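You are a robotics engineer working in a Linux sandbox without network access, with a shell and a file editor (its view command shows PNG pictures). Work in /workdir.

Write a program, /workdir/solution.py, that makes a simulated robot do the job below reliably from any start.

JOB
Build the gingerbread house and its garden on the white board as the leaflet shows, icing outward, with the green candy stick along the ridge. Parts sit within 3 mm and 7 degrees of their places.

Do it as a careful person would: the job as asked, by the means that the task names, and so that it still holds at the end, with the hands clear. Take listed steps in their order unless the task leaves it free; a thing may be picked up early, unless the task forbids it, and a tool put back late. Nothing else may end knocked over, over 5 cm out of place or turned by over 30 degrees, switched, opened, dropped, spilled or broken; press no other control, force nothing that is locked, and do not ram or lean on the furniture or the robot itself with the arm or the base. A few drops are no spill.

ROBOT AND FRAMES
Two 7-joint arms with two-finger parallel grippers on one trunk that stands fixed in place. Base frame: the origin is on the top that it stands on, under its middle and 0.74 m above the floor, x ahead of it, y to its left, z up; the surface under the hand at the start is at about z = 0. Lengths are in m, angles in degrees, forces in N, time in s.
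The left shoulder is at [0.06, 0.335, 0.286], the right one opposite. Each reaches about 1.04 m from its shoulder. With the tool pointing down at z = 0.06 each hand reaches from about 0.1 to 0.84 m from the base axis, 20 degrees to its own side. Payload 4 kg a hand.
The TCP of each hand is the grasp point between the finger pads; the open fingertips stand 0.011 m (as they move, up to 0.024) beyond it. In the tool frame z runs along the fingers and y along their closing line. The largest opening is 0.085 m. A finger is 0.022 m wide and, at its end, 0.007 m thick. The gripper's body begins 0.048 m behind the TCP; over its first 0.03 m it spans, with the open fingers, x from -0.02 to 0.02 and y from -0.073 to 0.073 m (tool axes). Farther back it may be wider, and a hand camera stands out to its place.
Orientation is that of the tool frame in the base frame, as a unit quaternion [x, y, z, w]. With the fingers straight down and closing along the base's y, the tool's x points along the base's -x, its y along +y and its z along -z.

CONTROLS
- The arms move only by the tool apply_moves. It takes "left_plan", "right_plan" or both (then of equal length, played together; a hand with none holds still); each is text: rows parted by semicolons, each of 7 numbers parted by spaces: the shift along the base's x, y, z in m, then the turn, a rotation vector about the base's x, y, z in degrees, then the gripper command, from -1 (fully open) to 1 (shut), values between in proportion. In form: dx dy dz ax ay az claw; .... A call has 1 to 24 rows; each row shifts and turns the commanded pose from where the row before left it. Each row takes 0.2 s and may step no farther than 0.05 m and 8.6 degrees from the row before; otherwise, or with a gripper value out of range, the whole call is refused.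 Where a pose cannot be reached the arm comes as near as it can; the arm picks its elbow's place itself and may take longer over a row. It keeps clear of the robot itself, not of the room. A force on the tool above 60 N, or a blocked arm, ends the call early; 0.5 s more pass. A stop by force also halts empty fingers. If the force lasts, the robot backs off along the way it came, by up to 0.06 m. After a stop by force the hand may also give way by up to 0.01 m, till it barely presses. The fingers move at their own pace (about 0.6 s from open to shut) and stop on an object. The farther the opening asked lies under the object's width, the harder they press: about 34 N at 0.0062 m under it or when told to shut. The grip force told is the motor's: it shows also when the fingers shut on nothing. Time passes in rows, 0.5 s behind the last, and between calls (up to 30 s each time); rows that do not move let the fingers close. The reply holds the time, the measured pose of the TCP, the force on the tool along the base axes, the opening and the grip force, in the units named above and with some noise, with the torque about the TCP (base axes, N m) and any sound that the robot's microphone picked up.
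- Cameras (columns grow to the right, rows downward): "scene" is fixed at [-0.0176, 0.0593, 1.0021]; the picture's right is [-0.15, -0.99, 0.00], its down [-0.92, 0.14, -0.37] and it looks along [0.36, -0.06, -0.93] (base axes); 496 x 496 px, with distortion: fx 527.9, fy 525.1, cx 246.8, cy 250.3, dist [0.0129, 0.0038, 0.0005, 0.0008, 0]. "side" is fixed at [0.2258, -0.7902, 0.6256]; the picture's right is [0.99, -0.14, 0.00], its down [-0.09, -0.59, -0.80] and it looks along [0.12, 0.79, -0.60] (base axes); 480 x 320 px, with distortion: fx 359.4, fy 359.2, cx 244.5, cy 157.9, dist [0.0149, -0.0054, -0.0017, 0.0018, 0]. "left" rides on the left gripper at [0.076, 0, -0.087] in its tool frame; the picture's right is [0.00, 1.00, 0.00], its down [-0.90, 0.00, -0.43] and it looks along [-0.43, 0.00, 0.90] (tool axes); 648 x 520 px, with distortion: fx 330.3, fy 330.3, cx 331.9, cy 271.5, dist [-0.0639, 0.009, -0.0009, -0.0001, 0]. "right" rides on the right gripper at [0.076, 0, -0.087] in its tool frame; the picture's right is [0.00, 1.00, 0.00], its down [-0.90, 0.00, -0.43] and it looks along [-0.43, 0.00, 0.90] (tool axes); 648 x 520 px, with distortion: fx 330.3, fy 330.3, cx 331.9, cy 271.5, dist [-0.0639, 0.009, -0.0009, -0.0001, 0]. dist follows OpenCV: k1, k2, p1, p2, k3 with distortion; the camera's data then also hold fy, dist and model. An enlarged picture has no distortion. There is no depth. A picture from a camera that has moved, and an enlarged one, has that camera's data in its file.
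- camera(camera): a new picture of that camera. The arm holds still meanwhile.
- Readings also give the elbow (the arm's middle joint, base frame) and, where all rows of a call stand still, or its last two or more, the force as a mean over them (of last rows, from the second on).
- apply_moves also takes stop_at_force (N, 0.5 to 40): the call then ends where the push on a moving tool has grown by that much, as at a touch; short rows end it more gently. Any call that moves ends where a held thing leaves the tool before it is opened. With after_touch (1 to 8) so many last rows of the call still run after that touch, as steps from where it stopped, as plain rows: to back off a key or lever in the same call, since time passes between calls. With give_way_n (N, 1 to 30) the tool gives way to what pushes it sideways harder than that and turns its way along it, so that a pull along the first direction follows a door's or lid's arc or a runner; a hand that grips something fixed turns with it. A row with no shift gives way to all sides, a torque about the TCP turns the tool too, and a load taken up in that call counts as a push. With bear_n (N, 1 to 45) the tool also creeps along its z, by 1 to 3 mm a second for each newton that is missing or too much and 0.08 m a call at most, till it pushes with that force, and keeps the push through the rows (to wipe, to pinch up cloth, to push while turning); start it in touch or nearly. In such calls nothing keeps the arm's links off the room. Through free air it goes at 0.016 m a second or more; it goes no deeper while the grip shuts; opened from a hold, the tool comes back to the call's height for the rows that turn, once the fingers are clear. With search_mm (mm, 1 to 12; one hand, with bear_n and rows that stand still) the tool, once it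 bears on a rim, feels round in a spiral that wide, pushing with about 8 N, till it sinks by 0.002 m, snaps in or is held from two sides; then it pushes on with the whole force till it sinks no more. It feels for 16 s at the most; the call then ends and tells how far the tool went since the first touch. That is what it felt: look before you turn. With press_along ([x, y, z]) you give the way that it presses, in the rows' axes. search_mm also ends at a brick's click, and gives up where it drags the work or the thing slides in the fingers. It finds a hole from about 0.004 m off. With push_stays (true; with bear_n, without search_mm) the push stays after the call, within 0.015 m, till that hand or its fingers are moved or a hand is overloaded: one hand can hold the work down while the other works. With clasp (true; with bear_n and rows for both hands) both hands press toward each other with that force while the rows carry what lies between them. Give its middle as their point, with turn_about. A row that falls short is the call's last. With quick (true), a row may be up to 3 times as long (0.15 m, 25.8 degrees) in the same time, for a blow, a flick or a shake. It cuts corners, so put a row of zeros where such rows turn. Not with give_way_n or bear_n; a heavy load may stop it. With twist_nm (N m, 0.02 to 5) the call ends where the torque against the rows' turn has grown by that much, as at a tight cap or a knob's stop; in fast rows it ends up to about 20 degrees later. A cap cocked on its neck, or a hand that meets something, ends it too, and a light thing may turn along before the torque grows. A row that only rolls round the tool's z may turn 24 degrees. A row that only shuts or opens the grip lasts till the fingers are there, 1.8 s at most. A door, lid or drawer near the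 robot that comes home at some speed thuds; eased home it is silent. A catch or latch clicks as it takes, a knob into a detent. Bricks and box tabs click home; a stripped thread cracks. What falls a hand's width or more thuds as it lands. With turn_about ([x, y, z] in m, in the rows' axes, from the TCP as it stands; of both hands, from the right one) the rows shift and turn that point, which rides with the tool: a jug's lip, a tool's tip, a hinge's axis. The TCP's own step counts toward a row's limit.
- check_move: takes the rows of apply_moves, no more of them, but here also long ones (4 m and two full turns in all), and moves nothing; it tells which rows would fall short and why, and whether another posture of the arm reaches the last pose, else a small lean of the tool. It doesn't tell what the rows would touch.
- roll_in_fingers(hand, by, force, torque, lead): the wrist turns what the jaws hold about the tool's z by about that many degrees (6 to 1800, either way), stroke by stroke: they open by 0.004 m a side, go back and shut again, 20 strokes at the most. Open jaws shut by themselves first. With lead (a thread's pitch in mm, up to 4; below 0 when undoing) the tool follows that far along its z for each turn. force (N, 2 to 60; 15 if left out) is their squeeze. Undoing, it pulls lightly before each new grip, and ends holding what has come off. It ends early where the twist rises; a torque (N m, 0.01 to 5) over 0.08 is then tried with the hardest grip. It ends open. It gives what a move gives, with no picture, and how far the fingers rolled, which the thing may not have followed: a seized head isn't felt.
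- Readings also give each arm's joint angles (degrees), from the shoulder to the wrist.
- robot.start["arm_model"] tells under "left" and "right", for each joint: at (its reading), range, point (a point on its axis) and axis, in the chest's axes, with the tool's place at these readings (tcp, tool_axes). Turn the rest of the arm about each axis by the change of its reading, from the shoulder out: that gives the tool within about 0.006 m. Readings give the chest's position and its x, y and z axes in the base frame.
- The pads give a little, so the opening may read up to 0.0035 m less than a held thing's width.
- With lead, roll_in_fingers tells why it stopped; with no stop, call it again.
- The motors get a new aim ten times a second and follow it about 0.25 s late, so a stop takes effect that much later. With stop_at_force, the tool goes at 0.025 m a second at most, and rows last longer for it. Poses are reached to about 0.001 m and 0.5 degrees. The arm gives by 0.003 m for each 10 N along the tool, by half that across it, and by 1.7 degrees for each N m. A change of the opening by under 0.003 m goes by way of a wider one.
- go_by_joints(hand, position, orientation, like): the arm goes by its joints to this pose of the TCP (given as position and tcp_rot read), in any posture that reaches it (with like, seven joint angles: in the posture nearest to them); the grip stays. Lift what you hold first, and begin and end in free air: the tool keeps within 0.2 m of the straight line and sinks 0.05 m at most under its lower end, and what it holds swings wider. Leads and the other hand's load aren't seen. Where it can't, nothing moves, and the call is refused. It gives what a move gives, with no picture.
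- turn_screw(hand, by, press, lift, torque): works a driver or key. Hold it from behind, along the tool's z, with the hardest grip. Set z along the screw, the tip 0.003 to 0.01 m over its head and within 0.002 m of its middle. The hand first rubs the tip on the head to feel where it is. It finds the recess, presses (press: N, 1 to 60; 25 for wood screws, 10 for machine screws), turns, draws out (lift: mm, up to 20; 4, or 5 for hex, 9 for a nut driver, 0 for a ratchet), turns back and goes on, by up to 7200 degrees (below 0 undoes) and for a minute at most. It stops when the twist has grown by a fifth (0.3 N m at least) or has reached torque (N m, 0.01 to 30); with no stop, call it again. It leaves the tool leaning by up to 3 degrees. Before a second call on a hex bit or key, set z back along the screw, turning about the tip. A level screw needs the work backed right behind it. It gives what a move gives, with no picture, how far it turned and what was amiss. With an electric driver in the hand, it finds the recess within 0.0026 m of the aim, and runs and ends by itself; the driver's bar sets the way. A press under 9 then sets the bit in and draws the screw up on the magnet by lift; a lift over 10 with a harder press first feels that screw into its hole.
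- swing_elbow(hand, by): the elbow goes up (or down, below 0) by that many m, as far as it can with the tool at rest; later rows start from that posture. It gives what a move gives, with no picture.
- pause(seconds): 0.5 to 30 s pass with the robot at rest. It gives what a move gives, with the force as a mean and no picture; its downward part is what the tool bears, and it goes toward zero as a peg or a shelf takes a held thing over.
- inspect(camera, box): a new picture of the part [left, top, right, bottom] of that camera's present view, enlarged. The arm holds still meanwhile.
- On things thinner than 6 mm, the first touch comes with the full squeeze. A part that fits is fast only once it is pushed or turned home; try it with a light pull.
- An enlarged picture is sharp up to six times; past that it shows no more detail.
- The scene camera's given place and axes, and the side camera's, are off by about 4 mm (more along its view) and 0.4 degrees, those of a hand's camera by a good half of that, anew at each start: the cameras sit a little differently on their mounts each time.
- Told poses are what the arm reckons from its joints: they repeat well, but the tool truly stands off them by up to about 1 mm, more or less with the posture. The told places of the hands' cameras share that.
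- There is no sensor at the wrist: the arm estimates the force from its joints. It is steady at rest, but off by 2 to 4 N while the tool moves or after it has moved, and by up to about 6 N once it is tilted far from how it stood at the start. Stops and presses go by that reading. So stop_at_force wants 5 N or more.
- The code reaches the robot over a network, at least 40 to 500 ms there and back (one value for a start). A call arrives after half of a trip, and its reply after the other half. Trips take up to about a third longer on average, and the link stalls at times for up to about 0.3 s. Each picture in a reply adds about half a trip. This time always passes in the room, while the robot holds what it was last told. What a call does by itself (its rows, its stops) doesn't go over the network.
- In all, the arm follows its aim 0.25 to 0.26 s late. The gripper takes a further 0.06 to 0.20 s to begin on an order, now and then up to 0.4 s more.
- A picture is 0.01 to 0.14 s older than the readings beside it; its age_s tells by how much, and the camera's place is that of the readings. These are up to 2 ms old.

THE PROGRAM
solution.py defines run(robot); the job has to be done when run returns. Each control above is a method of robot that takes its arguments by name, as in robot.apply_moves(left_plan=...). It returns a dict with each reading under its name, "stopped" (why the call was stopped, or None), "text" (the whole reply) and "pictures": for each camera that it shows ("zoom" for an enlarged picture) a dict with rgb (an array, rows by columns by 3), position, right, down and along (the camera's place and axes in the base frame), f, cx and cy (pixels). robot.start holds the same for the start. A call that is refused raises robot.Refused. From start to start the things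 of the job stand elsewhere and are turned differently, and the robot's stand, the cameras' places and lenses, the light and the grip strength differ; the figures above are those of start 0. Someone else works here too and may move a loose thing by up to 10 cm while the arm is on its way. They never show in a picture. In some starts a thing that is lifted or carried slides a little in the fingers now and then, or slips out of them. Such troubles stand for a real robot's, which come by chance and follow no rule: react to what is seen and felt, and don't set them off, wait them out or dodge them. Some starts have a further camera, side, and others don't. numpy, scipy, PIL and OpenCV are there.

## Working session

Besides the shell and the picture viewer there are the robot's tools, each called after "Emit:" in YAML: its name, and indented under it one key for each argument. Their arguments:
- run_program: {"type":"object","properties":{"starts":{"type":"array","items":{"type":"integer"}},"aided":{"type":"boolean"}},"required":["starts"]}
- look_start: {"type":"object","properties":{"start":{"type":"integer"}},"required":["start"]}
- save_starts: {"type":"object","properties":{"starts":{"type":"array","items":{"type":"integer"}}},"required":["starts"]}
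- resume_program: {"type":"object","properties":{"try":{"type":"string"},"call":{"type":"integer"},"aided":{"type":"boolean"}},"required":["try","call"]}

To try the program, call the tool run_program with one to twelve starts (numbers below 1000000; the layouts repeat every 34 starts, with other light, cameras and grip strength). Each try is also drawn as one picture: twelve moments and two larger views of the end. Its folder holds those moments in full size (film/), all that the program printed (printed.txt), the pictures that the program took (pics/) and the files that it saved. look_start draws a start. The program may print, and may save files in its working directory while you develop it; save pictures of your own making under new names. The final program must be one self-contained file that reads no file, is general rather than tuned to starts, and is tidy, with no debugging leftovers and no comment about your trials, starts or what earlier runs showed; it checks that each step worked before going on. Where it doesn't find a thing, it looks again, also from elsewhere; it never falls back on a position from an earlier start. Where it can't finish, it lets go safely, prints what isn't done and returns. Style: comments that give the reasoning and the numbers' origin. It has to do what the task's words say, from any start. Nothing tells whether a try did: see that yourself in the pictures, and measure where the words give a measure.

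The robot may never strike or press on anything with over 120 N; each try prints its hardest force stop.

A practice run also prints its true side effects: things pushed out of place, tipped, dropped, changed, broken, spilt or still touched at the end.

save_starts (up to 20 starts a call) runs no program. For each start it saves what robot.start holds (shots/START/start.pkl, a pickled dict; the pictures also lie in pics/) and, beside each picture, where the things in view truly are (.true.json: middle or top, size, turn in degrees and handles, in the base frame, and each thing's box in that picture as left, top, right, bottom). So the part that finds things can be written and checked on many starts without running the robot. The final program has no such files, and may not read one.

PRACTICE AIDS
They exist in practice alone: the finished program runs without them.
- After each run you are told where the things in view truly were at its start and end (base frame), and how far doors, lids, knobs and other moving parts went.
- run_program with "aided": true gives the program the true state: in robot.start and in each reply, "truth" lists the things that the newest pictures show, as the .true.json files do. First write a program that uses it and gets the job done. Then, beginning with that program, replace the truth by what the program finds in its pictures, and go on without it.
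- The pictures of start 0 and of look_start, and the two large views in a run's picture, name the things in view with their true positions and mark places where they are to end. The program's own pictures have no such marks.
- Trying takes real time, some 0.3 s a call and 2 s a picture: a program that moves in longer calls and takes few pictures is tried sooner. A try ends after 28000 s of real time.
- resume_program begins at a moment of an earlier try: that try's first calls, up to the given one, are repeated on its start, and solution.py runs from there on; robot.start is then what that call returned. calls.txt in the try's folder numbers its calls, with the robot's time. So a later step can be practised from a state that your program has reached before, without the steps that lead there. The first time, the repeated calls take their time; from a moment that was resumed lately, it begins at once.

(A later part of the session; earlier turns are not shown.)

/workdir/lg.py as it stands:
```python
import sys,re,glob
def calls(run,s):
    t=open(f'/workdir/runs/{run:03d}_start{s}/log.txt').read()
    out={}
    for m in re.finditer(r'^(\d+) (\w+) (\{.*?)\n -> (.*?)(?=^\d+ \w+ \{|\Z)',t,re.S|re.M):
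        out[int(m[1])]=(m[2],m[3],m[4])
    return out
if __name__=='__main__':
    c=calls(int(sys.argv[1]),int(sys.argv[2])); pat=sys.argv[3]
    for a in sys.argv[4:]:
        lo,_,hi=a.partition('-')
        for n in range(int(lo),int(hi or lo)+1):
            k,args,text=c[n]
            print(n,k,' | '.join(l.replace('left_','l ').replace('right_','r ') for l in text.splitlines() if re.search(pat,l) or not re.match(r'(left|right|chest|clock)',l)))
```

Emit:
run_program:
  starts: [107,113,122,130,306,310,313,315,319,325,330,333]

```text
start 107: the program ran to its end; ended at 899 s after 413 calls; force stops 0; side effects: none; picture: runs/038_start107/film.png
truly, at the start (base frame, m): slotted house board middle [0.363, -0.102, 0.01], turned -80.0 degrees; gingerbread side wall middle [0.175, 0.15, 0.047], turned -83.0 degrees; gingerbread door gable middle [0.266, 0.161, 0.064], turned -83.0 degrees; gingerbread roof middle [0.358, 0.172, 0.056], turned -83.0 degrees; gingerbread fence middle [0.3, -0.348, 0.034], turned -89.0 degrees; candy cane middle [0.332, -0.423, 0.044], turned 1.0 degrees; gingerbread side wall middle [0.221, 0.156, 0.047], turned -83.0 degrees; gingerbread window gable middle [0.312, 0.167, 0.064], turned -83.0 degrees; gingerbread roof middle [0.403, 0.178, 0.056], turned -83.0 degrees; gingerbread fence middle [0.346, -0.347, 0.034], turned -89.0 degrees; candy cane middle [0.392, -0.422, 0.044], turned 1.0 degrees; gingerbread door piece middle [0.254, -0.349, 0.04], turned -89.0 degrees; tabbed tree half middle [0.392, -0.347, 0.048], turned -89.0 degrees; pointed tree half middle [0.437, -0.346, 0.051], turned -89.0 degrees; lollipop middle [0.085, -0.426, 0.008], turned 126.0 degrees; candy stick middle [0.44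, -0.421, 0.069], turned 1.0 degrees
truly, at the end (base frame, m): slotted house board middle [0.363, -0.102, 0.01], turned -80.0 degrees; gingerbread side wall middle [0.377, -0.034, 0.045], turned -171.0 degrees; gingerbread door gable middle [0.339, -0.081, 0.073], turned -80.0 degrees; gingerbread roof middle [0.377, -0.039, 0.096], turned -170.0 degrees; gingerbread fence middle [0.268, -0.037, 0.032], turned -80.0 degrees; candy cane middle [0.294, -0.044, 0.046], turned 100.0 degrees; gingerbread side wall middle [0.39, -0.112, 0.045], turned 9.0 degrees; gingerbread window gable middle [0.428, -0.066, 0.073], turned 100.0 degrees; gingerbread roof middle [0.39, -0.107, 0.096], turned 10.0 degrees; gingerbread fence middle [0.287, -0.144, 0.032], turned 100.0 degrees; candy cane middle [0.309, -0.129, 0.046], turned -81.0 degrees; gingerbread door piece middle [0.33, -0.082, 0.038], turned -80.0 degrees; tabbed tree half middle [0.412, -0.179, 0.046], turned -80.0 degrees; pointed tree half middle [0.412, -0.179, 0.06], turned -170.0 degrees; lollipop middle [0.085, -0.426, 0.008], turned 126.0 degrees; candy stick middle [0.384, -0.073, 0.132], turned -80.0 degrees
104 !! door gable: it has slid in the fingers
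392 !! lollipop: no free way for the left arm
413 !! lollipop: no free way for the left arm
413 not done: lollipop

start 113: the program ran to its end; ended at 888 s after 569 calls; force stops 0; side effects: none; picture: runs/038_start113/film.png
truly, at the start (base frame, m): slotted house board middle [0.306, -0.144, 0.01], turned 14.0 degrees; gingerbread side wall middle [0.164, 0.175, 0.047], turned -114.0 degrees; gingerbread door gable middle [0.248, 0.138, 0.064], turned -114.0 degrees; gingerbread roof middle [0.333, 0.101, 0.056], turned -114.0 degrees; gingerbread fence middle [0.241, -0.335, 0.034], turned -90.0 degrees; candy cane middle [0.273, -0.41, 0.044], turned 0.0 degrees; gingerbread side wall middle [0.206, 0.156, 0.047], turned -114.0 degrees; gingerbread window gable middle [0.291, 0.119, 0.064], turned -114.0 degrees; gingerbread roof middle [0.375, 0.082, 0.056], turned -114.0 degrees; gingerbread fence middle [0.287, -0.335, 0.034], turned -90.0 degrees; candy cane middle [0.333, -0.41, 0.044], turned 0.0 degrees; gingerbread door piece middle [0.195, -0.335, 0.04], turned -90.0 degrees; tabbed tree half middle [0.333, -0.335, 0.048], turned -90.0 degrees; pointed tree half middle [0.379, -0.335, 0.051], turned -90.0 degrees; lollipop middle [0.241, -0.516, 0.008], turned -94.0 degrees; candy stick middle [0.38, -0.41, 0.069], turned 0.0 degrees
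truly, at the end (base frame, m): slotted house board middle [0.306, -0.144, 0.01], turned 14.0 degrees; gingerbread side wall middle [0.315, -0.117, 0.045], turned 104.0 degrees; gingerbread door gable middle [0.286, -0.17, 0.073], turned 14.0 degrees; gingerbread roof middle [0.242, -0.135, 0.096], turned -76.0 degrees; gingerbread fence middle [0.249, -0.243, 0.032], turned -166.0 degrees; candy cane middle [0.253, -0.217, 0.046], turned -165.0 degrees; gingerbread side wall middle [0.237, -0.135, 0.045], turned -76.0 degrees; gingerbread window gable middle [0.265, -0.083, 0.073], turned -166.0 degrees; gingerbread roof middle [0.309, -0.118, 0.096], turned 104.0 degrees; gingerbread fence middle [0.353, -0.217, 0.032], turned -167.0 degrees; candy cane middle [0.337, -0.197, 0.046], turned 12.0 degrees; gingerbread door piece middle [0.288, -0.178, 0.038], turned 14.0 degrees; tabbed tree half middle [0.38, -0.09, 0.046], turned -166.0 degrees; pointed tree half middle [0.38, -0.089, 0.06], turned -76.0 degrees; lollipop middle [0.412, -0.18, 0.046], turned -143.0 degrees; candy stick middle [0.276, -0.127, 0.132], turned 14.0 degrees
423 !! lollipop: it has slid in the fingers
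473 !! lollipop: it didn't go in
512 !! lollipop: it didn't go in
569 the house and its garden are built

start 122: the program ran to its end; ended at 940 s after 486 calls; force stops 0; side effects: none; picture: runs/038_start122/film.png
truly, at the start (base frame, m): slotted house board middle [0.418, 0.033, 0.01], turned 179.0 degrees; gingerbread side wall middle [0.27, 0.236, 0.047], turned -86.0 degrees; gingerbread door gable middle [0.361, 0.243, 0.064], turned -86.0 degrees; gingerbread roof middle [0.453, 0.25, 0.056], turned -86.0 degrees; gingerbread fence middle [0.23, -0.229, 0.034], turned -88.0 degrees; candy cane middle [0.264, -0.303, 0.044], turned 2.0 degrees; gingerbread side wall middle [0.316, 0.24, 0.047], turned -86.0 degrees; gingerbread window gable middle [0.407, 0.247, 0.064], turned -86.0 degrees; gingerbread roof middle [0.499, 0.254, 0.056], turned -86.0 degrees; gingerbread fence middle [0.276, -0.228, 0.034], turned -88.0 degrees; candy cane middle [0.324, -0.301, 0.044], turned 2.0 degrees; gingerbread door piece middle [0.184, -0.231, 0.04], turned -88.0 degrees; tabbed tree half middle [0.322, -0.226, 0.048], turned -88.0 degrees; pointed tree half middle [0.368, -0.225, 0.051], turned -88.0 degrees; lollipop middle [0.202, -0.095, 0.008], turned -137.0 degrees; candy stick middle [0.371, -0.3, 0.069], turned 2.0 degrees
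truly, at the end (base frame, m): slotted house board middle [0.418, 0.033, 0.01], turned 179.0 degrees; gingerbread side wall middle [0.402, 0.008, 0.045], turned -91.0 degrees; gingerbread door gable middle [0.443, 0.052, 0.073], turned 178.0 degrees; gingerbread roof middle [0.477, 0.006, 0.096], turned 88.0 degrees; gingerbread fence middle [0.499, 0.113, 0.032], turned 179.0 degrees; candy cane middle [0.487, 0.09, 0.046], turned -1.0 degrees; gingerbread side wall middle [0.482, 0.006, 0.045], turned 89.0 degrees; gingerbread window gable middle [0.441, -0.038, 0.073], turned -2.0 degrees; gingerbread roof middle [0.407, 0.008, 0.096], turned -92.0 degrees; gingerbread fence middle [0.391, 0.116, 0.032], turned -2.0 degrees; candy cane middle [0.402, 0.092, 0.046], turned 179.0 degrees; gingerbread door piece middle [0.443, 0.062, 0.038], turned 179.0 degrees; tabbed tree half middle [0.332, 0.0, 0.046], turned -1.0 degrees; pointed tree half middle [0.332, 0.0, 0.06], turned -91.0 degrees; lollipop middle [0.323, 0.094, 0.046], turned -40.0 degrees; candy stick middle [0.442, 0.007, 0.132], turned 178.0 degrees
292 !! right roof: it has slid in the fingers
486 the house and its garden are built

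start 130: the program ran to its end; ended at 884 s after 420 calls; force stops 0; side effects: none; picture: runs/038_start130/film.png
truly, at the start (base frame, m): slotted house board middle [0.293, -0.102, 0.01], turned -93.0 degrees; gingerbread side wall middle [0.143, 0.171, 0.047], turned -84.0 degrees; gingerbread door gable middle [0.234, 0.18, 0.064], turned -84.0 degrees; gingerbread roof middle [0.326, 0.19, 0.056], turned -84.0 degrees; gingerbread fence middle [0.231, -0.386, 0.034], turned -84.0 degrees; candy cane middle [0.27, -0.457, 0.044], turned 6.0 degrees; gingerbread side wall middle [0.189, 0.176, 0.047], turned -84.0 degrees; gingerbread window gable middle [0.28, 0.185, 0.064], turned -84.0 degrees; gingerbread roof middle [0.372, 0.194, 0.056], turned -84.0 degrees; gingerbread fence middle [0.277, -0.381, 0.034], turned -84.0 degrees; candy cane middle [0.33, -0.451, 0.044], turned 6.0 degrees; gingerbread door piece middle [0.186, -0.391, 0.04], turned -84.0 degrees; tabbed tree half middle [0.323, -0.376, 0.048], turned -84.0 degrees; pointed tree half middle [0.368, -0.371, 0.051], turned -84.0 degrees; lollipop middle [0.475, -0.451, 0.008], turned -37.0 degrees; candy stick middle [0.378, -0.446, 0.069], turned 6.0 degrees
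truly, at the end (base frame, m): slotted house board middle [0.293, -0.102, 0.01], turned -93.0 degrees; gingerbread side wall middle [0.322, -0.039, 0.045], turned 177.0 degrees; gingerbread door gable middle [0.274, -0.076, 0.073], turned -93.0 degrees; gingerbread roof middle [0.318, -0.113, 0.096], turned -3.0 degrees; gingerbread fence middle [0.209, -0.127, 0.032], turned 86.0 degrees; candy cane middle [0.239, -0.031, 0.046], turned 87.0 degrees; gingerbread side wall middle [0.317, -0.118, 0.045], turned -3.0 degrees; gingerbread window gable middle [0.364, -0.081, 0.073], turned 87.0 degrees; gingerbread roof middle [0.322, -0.044, 0.096], turned 177.0 degrees; gingerbread fence middle [0.216, -0.019, 0.032], turned 87.0 degrees; candy cane middle [0.234, -0.117, 0.046], turned -91.0 degrees; gingerbread door piece middle [0.265, -0.076, 0.038], turned -93.0 degrees; tabbed tree half middle [0.323, -0.189, 0.046], turned -93.0 degrees; pointed tree half middle [0.323, -0.189, 0.06], turned -3.0 degrees; lollipop middle [0.227, -0.194, 0.046], turned -175.0 degrees; candy stick middle [0.32, -0.079, 0.132], turned 87.0 degrees
420 the house and its garden are built

start 306: the program ran to its end; ended at 736 s after 405 calls; force stops 0; side effects: none; picture: runs/038_start306/film.png
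truly, at the start (base frame, m): slotted house board middle [0.398, 0.039, 0.01], turned 89.0 degrees; gingerbread side wall middle [0.268, 0.268, 0.047], turned -89.0 degrees; gingerbread door gable middle [0.36, 0.269, 0.064], turned -89.0 degrees; gingerbread roof middle [0.452, 0.27, 0.056], turned -89.0 degrees; gingerbread fence middle [0.244, -0.178, 0.034], turned -99.0 degrees; candy cane middle [0.263, -0.257, 0.044], turned -9.0 degrees; gingerbread side wall middle [0.314, 0.268, 0.047], turned -89.0 degrees; gingerbread window gable middle [0.406, 0.27, 0.064], turned -89.0 degrees; gingerbread roof middle [0.498, 0.271, 0.056], turned -89.0 degrees; gingerbread fence middle [0.289, -0.185, 0.034], turned -99.0 degrees; candy cane middle [0.322, -0.266, 0.044], turned -9.0 degrees; gingerbread door piece middle [0.198, -0.171, 0.04], turned -99.0 degrees; tabbed tree half middle [0.335, -0.192, 0.048], turned -99.0 degrees; pointed tree half middle [0.38, -0.199, 0.051], turned -99.0 degrees; lollipop middle [0.347, -0.374, 0.008], turned -66.0 degrees; candy stick middle [0.369, -0.274, 0.069], turned -9.0 degrees
truly, at the end (base frame, m): slotted house board middle [0.398, 0.039, 0.01], turned 89.0 degrees; gingerbread side wall middle [0.374, 0.054, 0.045], turned 179.0 degrees; gingerbread door gable middle [0.418, 0.013, 0.073], turned 89.0 degrees; gingerbread roof middle [0.374, 0.049, 0.096], turned 179.0 degrees; gingerbread fence middle [0.478, -0.042, 0.032], turned 89.0 degrees; candy cane middle [0.457, 0.056, 0.046], turned 89.0 degrees; gingerbread side wall middle [0.372, -0.025, 0.045], turned -1.0 degrees; gingerbread window gable middle [0.328, 0.015, 0.073], turned -91.0 degrees; gingerbread roof middle [0.372, -0.021, 0.096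], turned -1.0 degrees; gingerbread fence middle [0.481, 0.066, 0.032], turned -91.0 degrees; candy cane middle [0.455, -0.03, 0.046], turned -90.0 degrees; gingerbread door piece middle [0.428, 0.013, 0.038], turned 89.0 degrees; tabbed tree half middle [0.365, 0.125, 0.046], turned -91.0 degrees; pointed tree half middle [0.364, 0.125, 0.06], turned -1.0 degrees; lollipop middle [0.461, 0.132, 0.046], turned -32.0 degrees; candy stick middle [0.372, 0.014, 0.132], turned 89.0 degrees
405 the house and its garden are built

start 310: the program ran to its end; ended at 1016 s after 445 calls; force stops 0; side effects: none; picture: runs/038_start310/film.png
truly, at the start (base frame, m): slotted house board middle [0.37, -0.134, 0.01], turned -100.0 degrees; gingerbread side wall middle [0.146, 0.135, 0.047], turned -83.0 degrees; gingerbread door gable middle [0.237, 0.146, 0.064], turned -83.0 degrees; gingerbread roof middle [0.328, 0.158, 0.056], turned -83.0 degrees; gingerbread fence middle [0.2, -0.369, 0.034], turned -85.0 degrees; candy cane middle [0.238, -0.441, 0.044], turned 6.0 degrees; gingerbread side wall middle [0.191, 0.141, 0.047], turned -83.0 degrees; gingerbread window gable middle [0.283, 0.152, 0.064], turned -83.0 degrees; gingerbread roof middle [0.374, 0.163, 0.056], turned -83.0 degrees; gingerbread fence middle [0.245, -0.364, 0.034], turned -85.0 degrees; candy cane middle [0.298, -0.435, 0.044], turned 5.0 degrees; gingerbread door piece middle [0.154, -0.373, 0.04], turned -85.0 degrees; tabbed tree half middle [0.291, -0.36, 0.048], turned -85.0 degrees; pointed tree half middle [0.337, -0.356, 0.051], turned -85.0 degrees; lollipop middle [0.157, -0.208, 0.008], turned -130.0 degrees; candy stick middle [0.345, -0.43, 0.069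], turned 5.0 degrees
truly, at the end (base frame, m): slotted house board middle [0.37, -0.134, 0.01], turned -100.0 degrees; gingerbread side wall middle [0.392, -0.153, 0.045], turned -10.0 degrees; gingerbread door gable middle [0.354, -0.107, 0.073], turned -100.0 degrees; gingerbread roof middle [0.404, -0.08, 0.096], turned 170.0 degrees; gingerbread fence middle [0.304, -0.042, 0.032], turned -100.0 degrees; candy cane middle [0.325, -0.057, 0.046], turned 79.0 degrees; gingerbread side wall middle [0.406, -0.075, 0.045], turned 170.0 degrees; gingerbread window gable middle [0.443, -0.122, 0.073], turned 80.0 degrees; gingerbread roof middle [0.393, -0.149, 0.096], turned -10.0 degrees; gingerbread fence middle [0.284, -0.148, 0.032], turned 80.0 degrees; candy cane middle [0.309, -0.141, 0.046], turned -100.0 degrees; gingerbread door piece middle [0.345, -0.105, 0.038], turned -100.0 degrees; tabbed tree half middle [0.389, -0.224, 0.046], turned -100.0 degrees; pointed tree half middle [0.39, -0.223, 0.06], turned -11.0 degrees; lollipop middle [0.294, -0.218, 0.046], turned 69.0 degrees; candy stick middle [0.399, -0.114, 0.132], turned 80.0 degrees
383 !! left cane: it has slid in the fingers
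445 the house and its garden are built

start 313: the program ran to its end; ended at 823 s after 454 calls; force stops 0; side effects: none; picture: runs/038_start313/film.png
truly, at the start (base frame, m): slotted house board middle [0.438, -0.01, 0.01], turned 0.0 degrees; gingerbread side wall middle [0.176, -0.124, 0.047], turned -5.0 degrees; gingerbread door gable middle [0.184, -0.032, 0.064], turned -5.0 degrees; gingerbread roof middle [0.192, 0.06, 0.056], turned -5.0 degrees; gingerbread fence middle [0.741, -0.153, 0.034], turned 26.0 degrees; candy cane middle [0.795, -0.093, 0.044], turned 116.0 degrees; gingerbread side wall middle [0.18, -0.078, 0.047], turned -5.0 degrees; gingerbread window gable middle [0.188, 0.014, 0.064], turned -5.0 degrees; gingerbread roof middle [0.196, 0.105, 0.056], turned -5.0 degrees; gingerbread fence middle [0.721, -0.112, 0.034], turned 26.0 degrees; candy cane middle [0.769, -0.039, 0.044], turned 116.0 degrees; gingerbread door piece middle [0.761, -0.195, 0.04], turned 26.0 degrees; tabbed tree half middle [0.701, -0.07, 0.048], turned 26.0 degrees; pointed tree half middle [0.682, -0.029, 0.051], turned 26.0 degrees; lollipop middle [0.488, -0.202, 0.008], turned -64.0 degrees; candy stick middle [0.749, 0.004, 0.069], turned 116.0 degrees
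truly, at the end (base frame, m): slotted house board middle [0.438, -0.01, 0.01], turned 0.0 degrees; gingerbread side wall middle [0.452, 0.015, 0.045], turned 90.0 degrees; gingerbread door gable middle [0.413, -0.031, 0.073], turned 0.0 degrees; gingerbread roof middle [0.448, 0.015, 0.096], turned 90.0 degrees; gingerbread fence middle [0.467, -0.092, 0.032], turned 180.0 degrees; candy cane middle [0.37, -0.069, 0.046], turned -179.0 degrees; gingerbread side wall middle [0.373, 0.014, 0.045], turned -90.0 degrees; gingerbread window gable middle [0.412, 0.059, 0.073], turned -180.0 degrees; gingerbread roof middle [0.378, 0.014, 0.096], turned -90.0 degrees; gingerbread fence middle [0.358, -0.092, 0.032], turned 0.0 degrees; candy cane middle [0.456, -0.068, 0.046], turned -1.0 degrees; gingerbread door piece middle [0.413, -0.039, 0.038], turned 0.0 degrees; tabbed tree half middle [0.522, 0.025, 0.046], turned 0.0 degrees; pointed tree half middle [0.522, 0.026, 0.06], turned 90.0 degrees; lollipop middle [0.535, -0.071, 0.046], turned -160.0 degrees; candy stick middle [0.413, 0.012, 0.132], turned 1.0 degrees
143 !! door: it has slid in the fingers
454 the house and its garden are built

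start 315: the program ran to its end; ended at 730 s after 374 calls; force stops 0; side effects: none; picture: runs/038_start315/film.png
truly, at the start (base frame, m): slotted house board middle [0.357, 0.096, 0.01], turned -94.0 degrees; gingerbread side wall middle [0.187, 0.393, 0.047], turned -82.0 degrees; gingerbread door gable middle [0.278, 0.407, 0.064], turned -82.0 degrees; gingerbread roof middle [0.369, 0.42, 0.056], turned -82.0 degrees; gingerbread fence middle [0.181, -0.161, 0.034], turned -87.0 degrees; candy cane middle [0.216, -0.235, 0.044], turned 3.0 degrees; gingerbread side wall middle [0.233, 0.4, 0.047], turned -82.0 degrees; gingerbread window gable middle [0.324, 0.414, 0.064], turned -82.0 degrees; gingerbread roof middle [0.415, 0.427, 0.056], turned -82.0 degrees; gingerbread fence middle [0.227, -0.159, 0.034], turned -87.0 degrees; candy cane middle [0.275, -0.232, 0.044], turned 3.0 degrees; gingerbread door piece middle [0.135, -0.163, 0.04], turned -87.0 degrees; tabbed tree half middle [0.273, -0.157, 0.048], turned -87.0 degrees; pointed tree half middle [0.319, -0.155, 0.051], turned -87.0 degrees; lollipop middle [0.136, 0.015, 0.008], turned 6.0 degrees; candy stick middle [0.323, -0.23, 0.069], turned 3.0 degrees
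truly, at the end (base frame, m): slotted house board middle [0.357, 0.096, 0.01], turned -94.0 degrees; gingerbread side wall middle [0.381, 0.079, 0.045], turned -4.0 degrees; gingerbread door gable middle [0.339, 0.123, 0.073], turned -94.0 degrees; gingerbread roof middle [0.381, 0.085, 0.096], turned -4.0 degrees; gingerbread fence middle [0.273, 0.073, 0.032], turned 86.0 degrees; candy cane middle [0.216, -0.235, 0.044], turned 3.0 degrees; gingerbread side wall middle [0.387, 0.159, 0.045], turned 176.0 degrees; gingerbread window gable middle [0.429, 0.117, 0.073], turned 86.0 degrees; gingerbread roof middle [0.386, 0.155, 0.096], turned 176.0 degrees; gingerbread fence middle [0.281, 0.18, 0.032], turned -94.0 degrees; candy cane middle [0.337, 0.19, 0.024], turned -7.0 degrees; gingerbread door piece middle [0.329, 0.122, 0.038], turned -94.0 degrees; tabbed tree half middle [0.386, 0.009, 0.046], turned -94.0 degrees; pointed tree half middle [0.387, 0.009, 0.06], turned -4.0 degrees; lollipop middle [0.136, 0.015, 0.008], turned 6.0 degrees; candy stick middle [0.383, 0.12, 0.132], turned 86.0 degrees
118 !! door gable: it has slid in the fingers
125 !! door gable: it has slid in the fingers
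339 !! left cane: it has slid in the fingers
341 !! left cane: it slipped out of the fingers
371 !! left cane: no arm can take it to its place
374 not done: left cane, right cane, lollipop

start 319: the program ran to its end; ended at 1004 s after 458 calls; force stops 0; side effects: none; picture: runs/038_start319/film.png
truly, at the start (base frame, m): slotted house board middle [0.388, -0.218, 0.01], turned -178.0 degrees; gingerbread side wall middle [0.13, 0.021, 0.047], turned -80.0 degrees; gingerbread door gable middle [0.221, 0.037, 0.064], turned -80.0 degrees; gingerbread roof middle [0.311, 0.053, 0.056], turned -80.0 degrees; gingerbread fence middle [0.166, -0.456, 0.034], turned -92.0 degrees; candy cane middle [0.195, -0.532, 0.044], turned -2.0 degrees; gingerbread side wall middle [0.175, 0.029, 0.047], turned -80.0 degrees; gingerbread window gable middle [0.266, 0.045, 0.064], turned -80.0 degrees; gingerbread roof middle [0.357, 0.06, 0.056], turned -80.0 degrees; gingerbread fence middle [0.212, -0.458, 0.034], turned -92.0 degrees; candy cane middle [0.255, -0.534, 0.044], turned -2.0 degrees; gingerbread door piece middle [0.12, -0.455, 0.04], turned -92.0 degrees; tabbed tree half middle [0.258, -0.459, 0.048], turned -92.0 degrees; pointed tree half middle [0.304, -0.46, 0.051], turned -92.0 degrees; lollipop middle [0.194, -0.273, 0.008], turned 11.0 degrees; candy stick middle [0.302, -0.535, 0.069], turned -2.0 degrees
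truly, at the end (base frame, m): slotted house board middle [0.388, -0.218, 0.01], turned -178.0 degrees; gingerbread side wall middle [0.373, -0.244, 0.045], turned -88.0 degrees; gingerbread door gable middle [0.412, -0.198, 0.073], turned -178.0 degrees; gingerbread roof middle [0.378, -0.245, 0.096], turned -88.0 degrees; gingerbread fence middle [0.464, -0.133, 0.032], turned 2.0 degrees; candy cane middle [0.453, -0.158, 0.046], turned 2.0 degrees; gingerbread side wall middle [0.453, -0.241, 0.045], turned 92.0 degrees; gingerbread window gable middle [0.415, -0.287, 0.073], turned 2.0 degrees; gingerbread roof middle [0.448, -0.241, 0.096], turned 92.0 degrees; gingerbread fence middle [0.356, -0.138, 0.032], turned 2.0 degrees; candy cane middle [0.368, -0.161, 0.046], turned -178.0 degrees; gingerbread door piece middle [0.412, -0.188, 0.038], turned -178.0 degrees; tabbed tree half middle [0.304, -0.257, 0.046], turned 2.0 degrees; pointed tree half middle [0.304, -0.257, 0.06], turned 92.0 degrees; lollipop middle [0.29, -0.161, 0.046], turned -6.0 degrees; candy stick middle [0.413, -0.242, 0.132], turned -178.0 degrees
229 !! left roof: it has slid in the fingers
458 the house and its garden are built

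start 325: the program ran to its end; ended at 768 s after 440 calls; force stops 0; side effects: none; picture: runs/038_start325/film.png
truly, at the start (base frame, m): slotted house board middle [0.371, -0.112, 0.01], turned -77.0 degrees; gingerbread side wall middle [0.244, 0.224, 0.047], turned -111.0 degrees; gingerbread door gable middle [0.33, 0.19, 0.064], turned -111.0 degrees; gingerbread roof middle [0.416, 0.156, 0.056], turned -111.0 degrees; gingerbread fence middle [0.241, -0.335, 0.034], turned -90.0 degrees; candy cane middle [0.273, -0.41, 0.044], turned 0.0 degrees; gingerbread side wall middle [0.287, 0.207, 0.047], turned -111.0 degrees; gingerbread window gable middle [0.373, 0.173, 0.064], turned -111.0 degrees; gingerbread roof middle [0.458, 0.139, 0.056], turned -111.0 degrees; gingerbread fence middle [0.287, -0.335, 0.034], turned -90.0 degrees; candy cane middle [0.333, -0.41, 0.044], turned 0.0 degrees; gingerbread door piece middle [0.195, -0.335, 0.04], turned -90.0 degrees; tabbed tree half middle [0.333, -0.335, 0.048], turned -90.0 degrees; pointed tree half middle [0.379, -0.335, 0.051], turned -90.0 degrees; lollipop middle [0.366, -0.492, 0.008], turned -97.0 degrees; candy stick middle [0.38, -0.41, 0.069], turned 0.0 degrees
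truly, at the end (base frame, m): slotted house board middle [0.371, -0.112, 0.01], turned -77.0 degrees; gingerbread side wall middle [0.381, -0.042, 0.045], turned -167.0 degrees; gingerbread door gable middle [0.346, -0.091, 0.073], turned -77.0 degrees; gingerbread roof middle [0.382, -0.047, 0.096], turned -167.0 degrees; gingerbread fence middle [0.273, -0.053, 0.032], turned -77.0 degrees; candy cane middle [0.299, -0.059, 0.046], turned 103.0 degrees; gingerbread side wall middle [0.399, -0.12, 0.045], turned 13.0 degrees; gingerbread window gable middle [0.434, -0.071, 0.073], turned 103.0 degrees; gingerbread roof middle [0.398, -0.115, 0.096], turned 13.0 degrees; gingerbread fence middle [0.297, -0.158, 0.032], turned 103.0 degrees; candy cane middle [0.318, -0.142, 0.046], turned -77.0 degrees; gingerbread door piece middle [0.337, -0.094, 0.038], turned -77.0 degrees; tabbed tree half middle [0.425, -0.187, 0.046], turned -77.0 degrees; pointed tree half middle [0.425, -0.187, 0.06], turned 13.0 degrees; lollipop middle [0.334, -0.218, 0.046], turned -156.0 degrees; candy stick middle [0.389, -0.081, 0.132], turned -77.0 degrees
225 !! right roof: it has slid in the fingers
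440 the house and its garden are built

start 330: the program ran to its end; ended at 734 s after 392 calls; force stops 0; side effects: none; picture: runs/038_start330/film.png
truly, at the start (base frame, m): slotted house board middle [0.376, -0.239, 0.01], turned -84.0 degrees; gingerbread side wall middle [0.134, 0.051, 0.047], turned -98.0 degrees; gingerbread door gable middle [0.225, 0.038, 0.064], turned -98.0 degrees; gingerbread roof middle [0.316, 0.025, 0.056], turned -98.0 degrees; gingerbread fence middle [0.162, -0.47, 0.034], turned -86.0 degrees; candy cane middle [0.198, -0.543, 0.044], turned 4.0 degrees; gingerbread side wall middle [0.179, 0.045, 0.047], turned -98.0 degrees; gingerbread window gable middle [0.27, 0.031, 0.064], turned -98.0 degrees; gingerbread roof middle [0.361, 0.018, 0.056], turned -98.0 degrees; gingerbread fence middle [0.207, -0.467, 0.034], turned -86.0 degrees; candy cane middle [0.258, -0.538, 0.044], turned 4.0 degrees; gingerbread door piece middle [0.116, -0.474, 0.04], turned -86.0 degrees; tabbed tree half middle [0.253, -0.463, 0.048], turned -86.0 degrees; pointed tree half middle [0.299, -0.46, 0.051], turned -86.0 degrees; lollipop middle [0.452, -0.533, 0.008], turned -138.0 degrees; candy stick middle [0.306, -0.535, 0.069], turned 4.0 degrees
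truly, at the end (base frame, m): slotted house board middle [0.376, -0.239, 0.01], turned -84.0 degrees; gingerbread side wall middle [0.402, -0.251, 0.045], turned 6.0 degrees; gingerbread door gable middle [0.353, -0.217, 0.073], turned -83.0 degrees; gingerbread roof middle [0.402, -0.246, 0.096], turned 6.0 degrees; gingerbread fence middle [0.298, -0.277, 0.032], turned -83.0 degrees; candy cane middle [0.32, -0.263, 0.046], turned -84.0 degrees; gingerbread side wall middle [0.393, -0.172, 0.045], turned -174.0 degrees; gingerbread window gable middle [0.442, -0.207, 0.073], turned 97.0 degrees; gingerbread roof middle [0.393, -0.177, 0.096], turned -174.0 degrees; gingerbread fence middle [0.285, -0.17, 0.032], turned 96.0 degrees; candy cane middle [0.258, -0.538, 0.044], turned 4.0 degrees; gingerbread door piece middle [0.343, -0.218, 0.038], turned -84.0 degrees; tabbed tree half middle [0.42, -0.32, 0.046], turned -84.0 degrees; pointed tree half middle [0.42, -0.32, 0.06], turned 7.0 degrees; lollipop middle [0.452, -0.533, 0.008], turned -138.0 degrees; candy stick middle [0.395, -0.212, 0.132], turned 97.0 degrees
139 !! door: it has slid in the fingers
385 !! left cane: no arm can take it to its place
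392 !! left cane: no arm can take it to its place
392 not done: left cane, lollipop

start 333: the program ran to its end; ended at 790 s after 430 calls; force stops 0; side effects: none; picture: runs/038_start333/film.png
truly, at the start (base frame, m): slotted house board middle [0.33, 0.0, 0.01], turned -90.0 degrees; gingerbread side wall middle [0.255, 0.294, 0.047], turned -96.0 degrees; gingerbread door gable middle [0.346, 0.285, 0.064], turned -96.0 degrees; gingerbread roof middle [0.438, 0.275, 0.056], turned -96.0 degrees; gingerbread fence middle [0.226, -0.276, 0.034], turned -68.0 degrees; candy cane middle [0.284, -0.334, 0.044], turned 22.0 degrees; gingerbread side wall middle [0.3, 0.29, 0.047], turned -96.0 degrees; gingerbread window gable middle [0.392, 0.28, 0.064], turned -96.0 degrees; gingerbread roof middle [0.483, 0.27, 0.056], turned -96.0 degrees; gingerbread fence middle [0.269, -0.259, 0.034], turned -68.0 degrees; candy cane middle [0.339, -0.311, 0.044], turned 22.0 degrees; gingerbread door piece middle [0.184, -0.294, 0.04], turned -68.0 degrees; tabbed tree half middle [0.311, -0.241, 0.048], turned -68.0 degrees; pointed tree half middle [0.354, -0.224, 0.051], turned -68.0 degrees; lollipop middle [0.141, -0.037, 0.008], turned -163.0 degrees; candy stick middle [0.383, -0.293, 0.069], turned 22.0 degrees
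truly, at the end (base frame, m): slotted house board middle [0.33, 0.0, 0.01], turned -90.0 degrees; gingerbread side wall middle [0.355, 0.065, 0.045], turned -180.0 degrees; gingerbread door gable middle [0.31, 0.025, 0.073], turned -90.0 degrees; gingerbread roof middle [0.354, 0.06, 0.096], turned 180.0 degrees; gingerbread fence middle [0.248, -0.029, 0.032], turned 90.0 degrees; candy cane middle [0.272, 0.068, 0.046], turned 88.0 degrees; gingerbread side wall middle [0.355, -0.015, 0.045], turned 0.0 degrees; gingerbread window gable middle [0.399, 0.025, 0.073], turned 90.0 degrees; gingerbread roof middle [0.355, -0.009, 0.096], turned 0.0 degrees; gingerbread fence middle [0.248, 0.079, 0.032], turned 90.0 degrees; candy cane middle [0.272, -0.018, 0.046], turned -91.0 degrees; gingerbread door piece middle [0.301, 0.025, 0.038], turned -90.0 degrees; tabbed tree half middle [0.365, -0.085, 0.046], turned -90.0 degrees; pointed tree half middle [0.366, -0.085, 0.06], turned 0.0 degrees; lollipop middle [0.27, -0.095, 0.046], turned -163.0 degrees; candy stick middle [0.356, 0.025, 0.132], turned 90.0 degrees
430 the house and its garden are built
```

```bash
cd /workdir; ls runs/038_start107 runs/038_start107/state; awk '$1>=362' runs/038_start107/out.txt | cut -c1-200; echo; awk '$1>=350' runs/038_start330/out.txt | cut -c1-200;  ls runs/038_start330/state
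```

```text
runs/038_start107:
calls.txt
film
film.png
fits
log.txt
out.txt
pics
printed.txt
solution.py
state

runs/038_start107/state:
028.pkl
050.pkl
072.pkl
092.pkl
121.pkl
171.pkl
197.pkl
216.pkl
238.pkl
259.pkl
286.pkl
308.pkl
328.pkl
351.pkl
375.pkl
392.pkl
 367   764 f150   refit board 1.0 539 [ 3.2 -1.  -0.5 -0.2 -0.1 -0.1]
 367   764 f151   refit board 1.0 536 [ 0.  -0.1 -0.2 -0.  -0.   0. ]
 367   764 f152  held 0.85 206 0.4 1.3 False
 370   770 f152   line [0 0 0] [ 0.3 -0.1  0.2]
 372   772 f152  in 1.1 [ 0.2  0.3 -1.1 -0.   0.   0.2]
 372   772 f153  held 0.88 166 0.7 2.0 False
 372   772 f155   refit cane 0.89 163 [ 1.1 -0.1  0.1  0.   0.9 -0.4]
 372   772 f155   rocked 0.89 [-2.  -2.4  0.  -1.9  1.8  1.5]
 375   777 f156   refit board 1.0 629 [ 0.1 -0.4 -0.1 -0.   0.1 -0. ]
 375   777 f157   refit cane 0.89 193 [ 0.4  0.  -0.  -0.4  2.5 -1. ]
 375   777 f157  verify 1 [ 2.1  0.1 -0.5 -0.4  2.5 -1. ]
 375   777 f157  verify 1 [ 2.1  0.1 -0.5 -0.4  2.5 -1. ]
 381   792 f157 over board 0.95 0.95 [3. 1.]
 381   792 f157 over large rack 1.0 1.0 [4. 0.]
 381   792 f157 over small rack 1.0 1.0 [4. 0.]
 381   792 f157 over leaflet 1.0 1.0 [2. 0.]
 382   792 f157  strays [((0.9), array([-102.,   63.,   15.]))]
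 390   824 f158   refit large rack 0.0 0 [-0.  0.  0.  0.  0. -0.]
 390   824 f159   refit large rack 0.87 1689 [-2.3  0.1 -2.   0.3  0.3 -0.2]
 390   824 f183  made out lollipop [0.18 0.18 0.16 0.16 0.18 0.12 0.17 0.11 0.13 0.13 0.13 0.11] [-131.   29.   51.] [ 0.84  0.35 -0.43]
 392   837 f183 !! lollipop: no free way for the left arm
 396   847 f183    * go_by_joints [] None
 397   850 f183    * go_by_joints [] None
 398   852 f183    * go_by_joints [] None
 399   855 f183    * go_by_joints [] None
 400   858 f183    * go_by_joints [] None
 401   861 f183    * go_by_joints [] None
 402   861 f183 over board 0.94 0.94 [3. 1.]
 402   861 f183 over large rack 1.0 1.0 [4. 0.]
 402   861 f183 over small rack 1.0 1.0 [4. 0.]
 402   861 f183 over leaflet 1.0 1.0 [2. 0.]
 403   861 f183  strays [((0.9), array([-102.,   63.,   15.]))]
 411   888 f184   refit large rack 0.0 0 [-0.  0.  0.  0.  0. -0.]
 411   888 f185   refit large rack 0.87 1747 [-2.3  0.3 -1.6  0.3  0.2 -0.3]
 411   888 f209  made out lollipop [0.18 0.15 0.13 0.13 0.14 0.12 0.12 0.13 0.13 0.15 0.11 0.12] [-130.   35.   48.] [ 0.81  0.46 -0.36]
 413   898 f209 !! lollipop: no free way for the left arm
 413   898 f209 clearing the left hand: no free way for the left arm
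 413   898 f209 not done: lollipop
 413   898 f209 real 1428 cpu 130

 351   632 f144   line [0 0 0] [ 0.1 -0.3  0.1]
 353   634 f144  in 1.0 [-0.1  0.2 -1.   0.1  0.1 -0.2]
 353   634 f145  held 0.89 167 0.7 2.5 False
 353   634 f147   refit cane 0.85 167 [-0.1  0.   0.3 -0.   0.2  0.1]
 353   634 f147   rocked 0.85 [-2.5 -0.4  0.  -0.6  2.3  2. ]
 356   638 f148   refit board 1.0 616 [ 0.  -0.3 -0.1  0.1 -0.1 -0.1]
 356   638 f149   refit cane 0.8 197 [ 0.1  0.   0.  -0.8  0.3 -0.1]
 356   638 f149  verify 1 [ 0.4  0.6 -0.  -0.8  0.3 -0.1]
 356   638 f149  verify 1 [ 0.4  0.6 -0.  -0.8  0.3 -0.1]
 356   638 f149 plan right cane 1.8 [('leave', 'left', 'right cane')] 30.4 [ 0.    0.17 -0.98] [11. -3. 54.]
 366   666 f150   refit board 1.0 617 [-1.3  0.3 -0.3  0.2  0.   0.2]
 366   666 f151   refit board 1.0 616 [-0.   0.2  0.2 -0.   0.   0. ]
 366   666 f152   refit cane 0.78 202 [ 0.  -0.   0.  -0.2  0.3 -0.5]
 368   671 f152  at [-0.4  0.4 -1.  -0.1 -0.4  0.1]
 369   672 f152  grip 30.4 24.4 30.1 17.7
 373   677 f153   refit board 1.0 591 [-0.  -0.4  0.2 -0.  -0.1 -0.1]
 373   677 f154   refit board 1.0 591 [ 0.   0.1  0.  -0.   0.   0. ]
 373   677 f155  held 0.84 206 0.6 0.5 False
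 378   682 f155   line [0 0 0] [ 0.8 -1.2  0.3]
 380   685 f155  in 0.2 [-0.3  0.2 -0.2  0.3  0.2 -0.3]
 380   685 f156  held 0.91 164 0.4 2.5 False
 380   685 f158   refit cane 0.94 159 [-0.5  0.1  0.1 -0.  -0.2  0.2]
 380   685 f158   rocked 0.94 [-2.4  0.3  0.5  0.4  2.2  2.6]
 381   685 f158   hook -2.9 -2.9
 385   690 f159   refit board 1.0 655 [-0.1  0.  -0.3  0.1 -0.  -0. ]
 385   690 f160   refit cane 0.88 195 [ 0.4 -0.  -0.  -0.4  2.1  0.4]
 385   690 f160  verify 1 [ 1.9  0.4 -0.5 -0.4  2.1  0.4]
 385   690 f160  verify 1 [ 1.9  0.4 -0.5 -0.4  2.1  0.4]
 385   690 f160 !! left cane: no arm can take it to its place
 392   734 f160 over board 0.16 0.16 [1. 0.]
 392   734 f160 over large rack 1.0 1.0 [2. 1.]
 392   734 f160 over small rack 0.89 0.89 [2. 0.]
 392   734 f160 over leaflet 0.97 0.96 [1. 0.]
 392   734 f160 !! left cane: no arm can take it to its place
 392   734 f160 not done: left cane, lollipop
 392   734 f160 real 1480 cpu 315
031.pkl
053.pkl
084.pkl
106.pkl
126.pkl
182.pkl
205.pkl
226.pkl
248.pkl
269.pkl
292.pkl
315.pkl
335.pkl
385.pkl
```

```bash
cd /workdir; awk '$1>=322' runs/038_start315/out.txt | cut -c1-200; python lg.py 38 315 "right_(gripper|grasp)|left_(gripper|grasp)" 330-342 | cut -c1-250; echo; awk '$1>=405' runs/038_start113/out.txt | grep -v "refit\|fingers" | cut -c1-160
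```

```text
 322   550 f129  in 0.4 [-0.6  0.1 -0.4  0.1 -0.2 -0.1]
 322   550 f130  held 0.97 71 0.6 0.1 False
 325   552 f131   refit board 1.0 400 [ 0.4  0.5  0.1 -0.  -0.1 -0. ]
 325   552 f132   refit fence 1.0 155 [ 0.1  0.2 -0.  -0.   0.  -0. ]
 325   552 f132  verify 1 [ 0.1  0.2 -0.  -0.   0.  -0. ]
 325   552 f132  verify 1 [ 0.1  0.2 -0.  -0.   0.  -0. ]
 325   552 f132 plan left cane 1.6 [('leave', 'right', 'left cane')] 30.4 [ 0.   -0.34 -0.94] [11.  2. 54.]
 332   597 f133   refit small rack 1.0 888 [ 0.6 -1.9 -0.  -0.1 -0.2 -0.2]
 332   597 f134   refit small rack 1.0 885 [-0.  -0.1  0.   0.1 -0.   0. ]
 332   597 f135   refit cane 1.0 95 [-0.  -0.  -0.   0.4 -0.2  0.5]
 334   602 f135  at [-0.5  0.6 -0.2 -0.1  0.4  0.1]
 335   604 f135  grip 30.4 24.4 30.1 16.8
 339   610 f136   refit board 1.0 526 [-0.6 -1.8 -0.2  0.1  0.1 -0.2]
 339   610 f137   refit board 1.0 529 [-0.2 -0.1  0.1  0.1 -0.  -0. ]
 339   610 f137 !! left cane: it has slid in the fingers
 341   613 f137 !! left cane: it slipped out of the fingers
 347   625 f137 over board 0.94 0.91 [2. 1.]
 347   625 f137 over large rack 1.0 1.0 [4. 0.]
 347   625 f137 over small rack 0.99 0.43 [24.  0.]
 347   625 f137 over leaflet 1.0 0.3 [43.  2.]
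 348   625 f137  strays [((2.0), array([321., 159.,  15.])), ((1.2), array([ 219., -130.,   15.]))]
 355   650 f138   refit small rack 0.99 1195 [-0.1  2.   0.1 -0.2  0.3  0.1]
 355   650 f139   refit small rack 1.0 1200 [-0.1  2.2  0.1 -0.   0.1  0.2]
 355   650 f163  made out cane [0.25 0.28 0.34 0.19 0.33 0.19 0.23 0.62 0.4  0.32 0.56 0.33] [ 215. -106.    1.] [-0.91 -0.28  0.31]
 371   707 f164   refit board 0.96 631 [ 0.   0.   0.1 -0.1  0.2  0. ]
 371   707 f165   refit board 0.99 477 [ 1.7  1.4 -0.3 -0.3  0.1  0.3]
 371   707 f201  made out cane [0.39 0.27 0.31 0.41 0.33 0.39 0.66 0.81 0.76 0.77 0.65 0.79 0.63 0.57 0.64 0.56 0.71 0.67] [331. 230.  19.] [-0.97  0.25  0.09]
 371   707 f201 !! left cane: no arm can take it to its place
 374   730 f201 not done: left cane, right cane, lollipop
 374   730 f201 real 1264 cpu 156
330 apply_moves l gripper_width: 0.0125 | l grasp_force: 0.1 | r gripper_width: 0.0128 | r grasp_force: 0.1
331 apply_moves l gripper_width: 0.0125 | l grasp_force: 0.1 | r gripper_width: 0.0416 | r grasp_force: 0.2
332 camera taken
333 apply_moves l gripper_width: 0.0125 | l grasp_force: 0.0 | r gripper_width: 0.0416 | r grasp_force: 0.2
334 apply_moves l gripper_width: 0.0125 | l grasp_force: 0.1 | r gripper_width: 0.0416 | r grasp_force: 0.0
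335 apply_moves l gripper_width: 0.0125 | l grasp_force: 0.1 | r gripper_width: 0.0301 | r grasp_force: 16.8
336 apply_moves l gripper_width: 0.0125 | l grasp_force: 0.0 | r gripper_width: 0.0301 | r grasp_force: 17.0
337 check_move every row is in reach
338 apply_moves l gripper_width: 0.0125 | l grasp_force: 0.0 | r gripper_width: 0.0291 | r grasp_force: 14.7
339 camera taken
340 check_move every row is in reach
341 apply_moves l gripper_width: 0.0125 | l grasp_force: 0.0 | r gripper_width: 0.0269 | r grasp_force: 0.1 | stopped in row 3 (right hand): the held thing left the tool; the commanded pose is now the measured one
342 check_move every row is in reach

 406   685 f148  in 1.2 [-0.3 -0.2 -1.2  0.1 -0.1 -0.3]
 406   685 f149  held 0.97 164 0.7 2.1 False
 406   685 f151   rocked 0.99 [-0.   2.6 -0.4  1.1  0.3 -2.8]
 409   690 f153  verify 1 [ 2.1  0.3 -0.5 -0.8  2.5 -1.4]
 409   690 f153  verify 1 [ 2.1  0.3 -0.5 -0.8  2.5 -1.4]
 409   690 f153 plan lollipop 4.6 [('leave', 'right', 'lollipop')] 26 [-0.71  0.41 -0.58] [-4.  2. 64.]
 414   707 f154  at [-0.3  0.5 -0.5 -0.1 -0.4  0.1]
 415   709 f154  grip 26.0 20.0 24.8 12.2
 420   716 f160  measured [ 0.6 -0.9  0.9  2.5  1.8  0.5]
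 420   716 f160 plan lollipop 0.3 [('leave', 'right', 'lollipop')] 25.2 [-0.73  0.35 -0.58] [-3.  1. 65.]
 427   727 f168  measured [-2.8  4.  -2.2 -8.9  0.2  4.8]
 427   727 f168 plan lollipop 0.2 [('leave', 'right', 'lollipop')] 24.400000000000002 [-0.74  0.47 -0.48] [-2.  2. 65.]
 430   733 f171  held 0.93 213 0.5 3.6 False
 435   738 f171   line [0 0 0] [-0.3  0.1 -0.8]
 437   740 f171  in 13.8 [ -0.6   0.1 -13.7  -0.3  -0.    0.1]
 437   740 f172  held 0.96 209 1.1 1.9 False
 437   740 f174   rocked 0.96 [ 1.3 -1.   0.4 -0.9 -2.3  0.1]
 439   742 f175  held 0.94 216 0.5 4.6 False
 444   748 f175   line [0 0 0] [-0.5 -0.6  0.2]
 446   749 f175  in 14.2 [ -0.4  -0.1 -14.1  -0.3   0.3  -0.1]
 446   749 f176  held 0.95 216 0.5 1.5 False
 446   749 f178   rocked 0.96 [ 1.4 -0.8  0.1 -0.7 -1.9 -1.3]
 448   751 f179  held 0.95 214 0.7 5.6 False
 453   757 f179   line [2.2 0.  0. ] [-0.   0.3  0.3]
 455   758 f179  in 13.7 [ -2.2   1.8 -13.6  -0.4   0.1   0. ]
 455   758 f180  held 0.93 206 0.1 2.0 False
 455   758 f182   rocked 0.93 [-1.5 -1.2  0.1 -0.9  1.2 -0.2]
 457   761 f183  held 0.92 216 0.5 4.4 False
 460   765 f183   line [-1.1  1.9  0. ] [ 0.5 -0.1  0.5]
 462   766 f183  in 14.1 [ -0.8  -1.7 -14.1  -0.1  -0.1  -0.3]
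 462   766 f184  held 0.97 212 0.3 1.6 False
 462   766 f186   rocked 0.97 [ 2.2 -0.7  0.2 -0.6 -1.9 -1. ]
 464   768 f187  held 0.93 215 0.6 5.3 False
 469   774 f187   line [-1.1 -1.9  0. ] [-0.   0.1 -0. ]
 471   775 f187  in 13.9 [  2.1   0.7 -13.8  -0.4   0.1   0. ]
 471   775 f188  held 0.93 213 0.2 1.2 False
 471   775 f190   rocked 0.92 [ 1.3 -0.7  0.1 -0.5 -1.1  1.3]
 473   778 f190 !! lollipop: it didn't go in
 477   781 f196  measured [ 0.2  0.2 -0.   1.4 -4.4  1.1]
 477   781 f196 plan lollipop 0.2 [('leave', 'right', 'lollipop')] 24.400000000000002 [-0.74  0.51 -0.44] [-2.  3. 64.]
 480   786 f199  held 0.93 214 0.5 3.7 False
 485   792 f199   line [0 0 0] [0.2 0.4 0.5]
 487   794 f199  in 13.6 [ -0.1  -0.  -13.5  -0.3   0.    0.1]
 487   794 f200  held 0.95 211 1.0 2.0 False
 487   794 f202   rocked 0.95 [ 1.3 -0.7  0.3 -0.6 -2.2 -1.2]
 489   796 f203  held 0.95 214 0.5 4.7 False
 492   800 f203   line [1.1 1.9 0. ] [0.4 0.  0.1]
 494   801 f203  in 13.8 [ -2.4  -0.4 -13.8  -0.    0.    0.3]
 494   801 f204  held 0.96 212 0.5 1.1 False
 494   801 f206   rocked 0.96 [-1.7 -0.9  0.1 -0.8  0.8 -0.6]
 496   804 f207  held 0.95 217 0.6 3.8 False
 501   809 f207   line [-2.2  0.   0. ] [0.8 0.5 0.3]
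 503   810 f207  in 14.0 [  1.4  -1.6 -13.9  -0.2   0.1  -0.2]
 503   810 f208  held 0.95 217 0.3 2.4 False
 503   810 f210   rocked 0.95 [ 3.1 -0.4  0.  -0.3 -2.5 -1.4]
 505   812 f211  held 0.91 216 0.6 6.0 False
 508   816 f211   line [ 1.1 -1.9  0. ] [ 0.2  0.4 -0.1]
 510   818 f211  in 13.4 [ -0.1   2.7 -13.3  -0.4  -0.1   0. ]
 510   818 f212  held 0.95 202 0.2 0.9 False
 510   818 f214   rocked 0.94 [ 0.8 -0.6  0.2 -0.4 -0.8  1.5]
 512   820 f214 !! lollipop: it didn't go in
 516   824 f220  measured [-0.   0.2  0.2  2.7 -3.7  2.1]
 516   824 f220 plan lollipop 0.1 [('leave', 'right', 'lollipop')] 24.400000000000002 [-0.75  0.51 -0.42] [-2.  3. 64.]
 519   829 f223  held 0.95 213 0.4 3.5 False
 524   835 f223   line [0 0 0] [ 0.6 -1.1 -0.4]
 526   836 f223  in 13.7 [  0.2  -0.8 -13.7   0.    0.1  -0. ]
 526   836 f224  held 0.92 209 1.1 2.2 False
 526   836 f226   rocked 0.94 [ 1.9  0.1  0.3  0.  -2.9 -2.6]
 528   838 f227  held 0.93 212 0.5 5.3 False
 533   844 f227   line [3.5 2.  0. ] [-0.   0.5  0.1]
 535   846 f227  in 13.7 [ -4.1   1.5 -13.7  -0.    0.1   0.1]
 535   846 f228  held 0.9 204 0.3 0.9 False
 535   846 f230   rocked 0.93 [-3.7 -0.6  0.1 -0.5  2.8  0.3]
 537   848 f231  held 0.94 214 0.4 2.7 False
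 540   851 f231   line [-3.5  2.   0. ] [ 0.3  0.  -0.2]
 542   853 f231  in 14.0 [  0.7  -3.6 -14.    0.1  -0.2   0.1]
 542   853 f232  held 0.95 213 0.4 3.5 False
 542   853 f234   rocked 0.95 [ 4.6 -0.   0.1  0.  -4.1  0.6]
 544   855 f235  held 0.94 212 0.7 6.0 False
 547   859 f235   line [-0. -4.  0.] [ 0.1 -0.1 -0.1]
 549   861 f235  in 14.0 [  2.8   3.  -13.9  -0.1  -0.3   0. ]
 549   861 f236  held 0.95 215 0.7 5.9 False
 549   861 f238   rocked 0.95 [-8.   0.4  0.5  0.4  6.7  1. ]
 551   863 f239  held 0.94 215 0.2 0.7 False
 556   868 f239   line [0 0 0] [ 0.2 -0.6 -0. ]
 558   870 f239  in 0.0 [-0.1 -0.2  0.  -0.1 -0.1  0. ]
 558   870 f240  held 0.89 170 0.3 1.7 False
 561   874 f242  verify 1 [-0.5  1.6 -0.1 -2.3 -0.7 -0. ]
 561   874 f242  verify 1 [-0.5  1.6 -0.1 -2.3 -0.7 -0. ]
 564   879 f244 review [('wall', (1.0), 40), ('wall', (1.0), 28), ('door g', (1.0), 44), ('window', (0.0), 0), ('roof', (0.97), 309), ('roof', (0.86), 185), ('d
 567   883 f246 review [('wall', (1.0), 30), ('wall', (1.0), 61), ('door g', (1.0), 14), ('window', (1.0), 24), ('roof', (0.89), 176), ('roof', (0.99), 332), ('
 569   888 f246 the house and its garden are built
 569   888 f246 real 1542 cpu 103
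```

```bash
cd /workdir; python - <<'E'
import cv2,numpy as np
a=cv2.imread('/workdir/runs/038_start315/fits/201.jpg'); b=np.hstack([cv2.imread('/workdir/runs/038_start113/fits/%03d.jpg'%n) for n in (174,238)])
im=np.vstack([a,b]); cv2.imwrite('/workdir/m.png',cv2.resize(im,None,fx=.72,fy=.72,interpolation=cv2.INTER_AREA))
E
```

```text
(no output)
```

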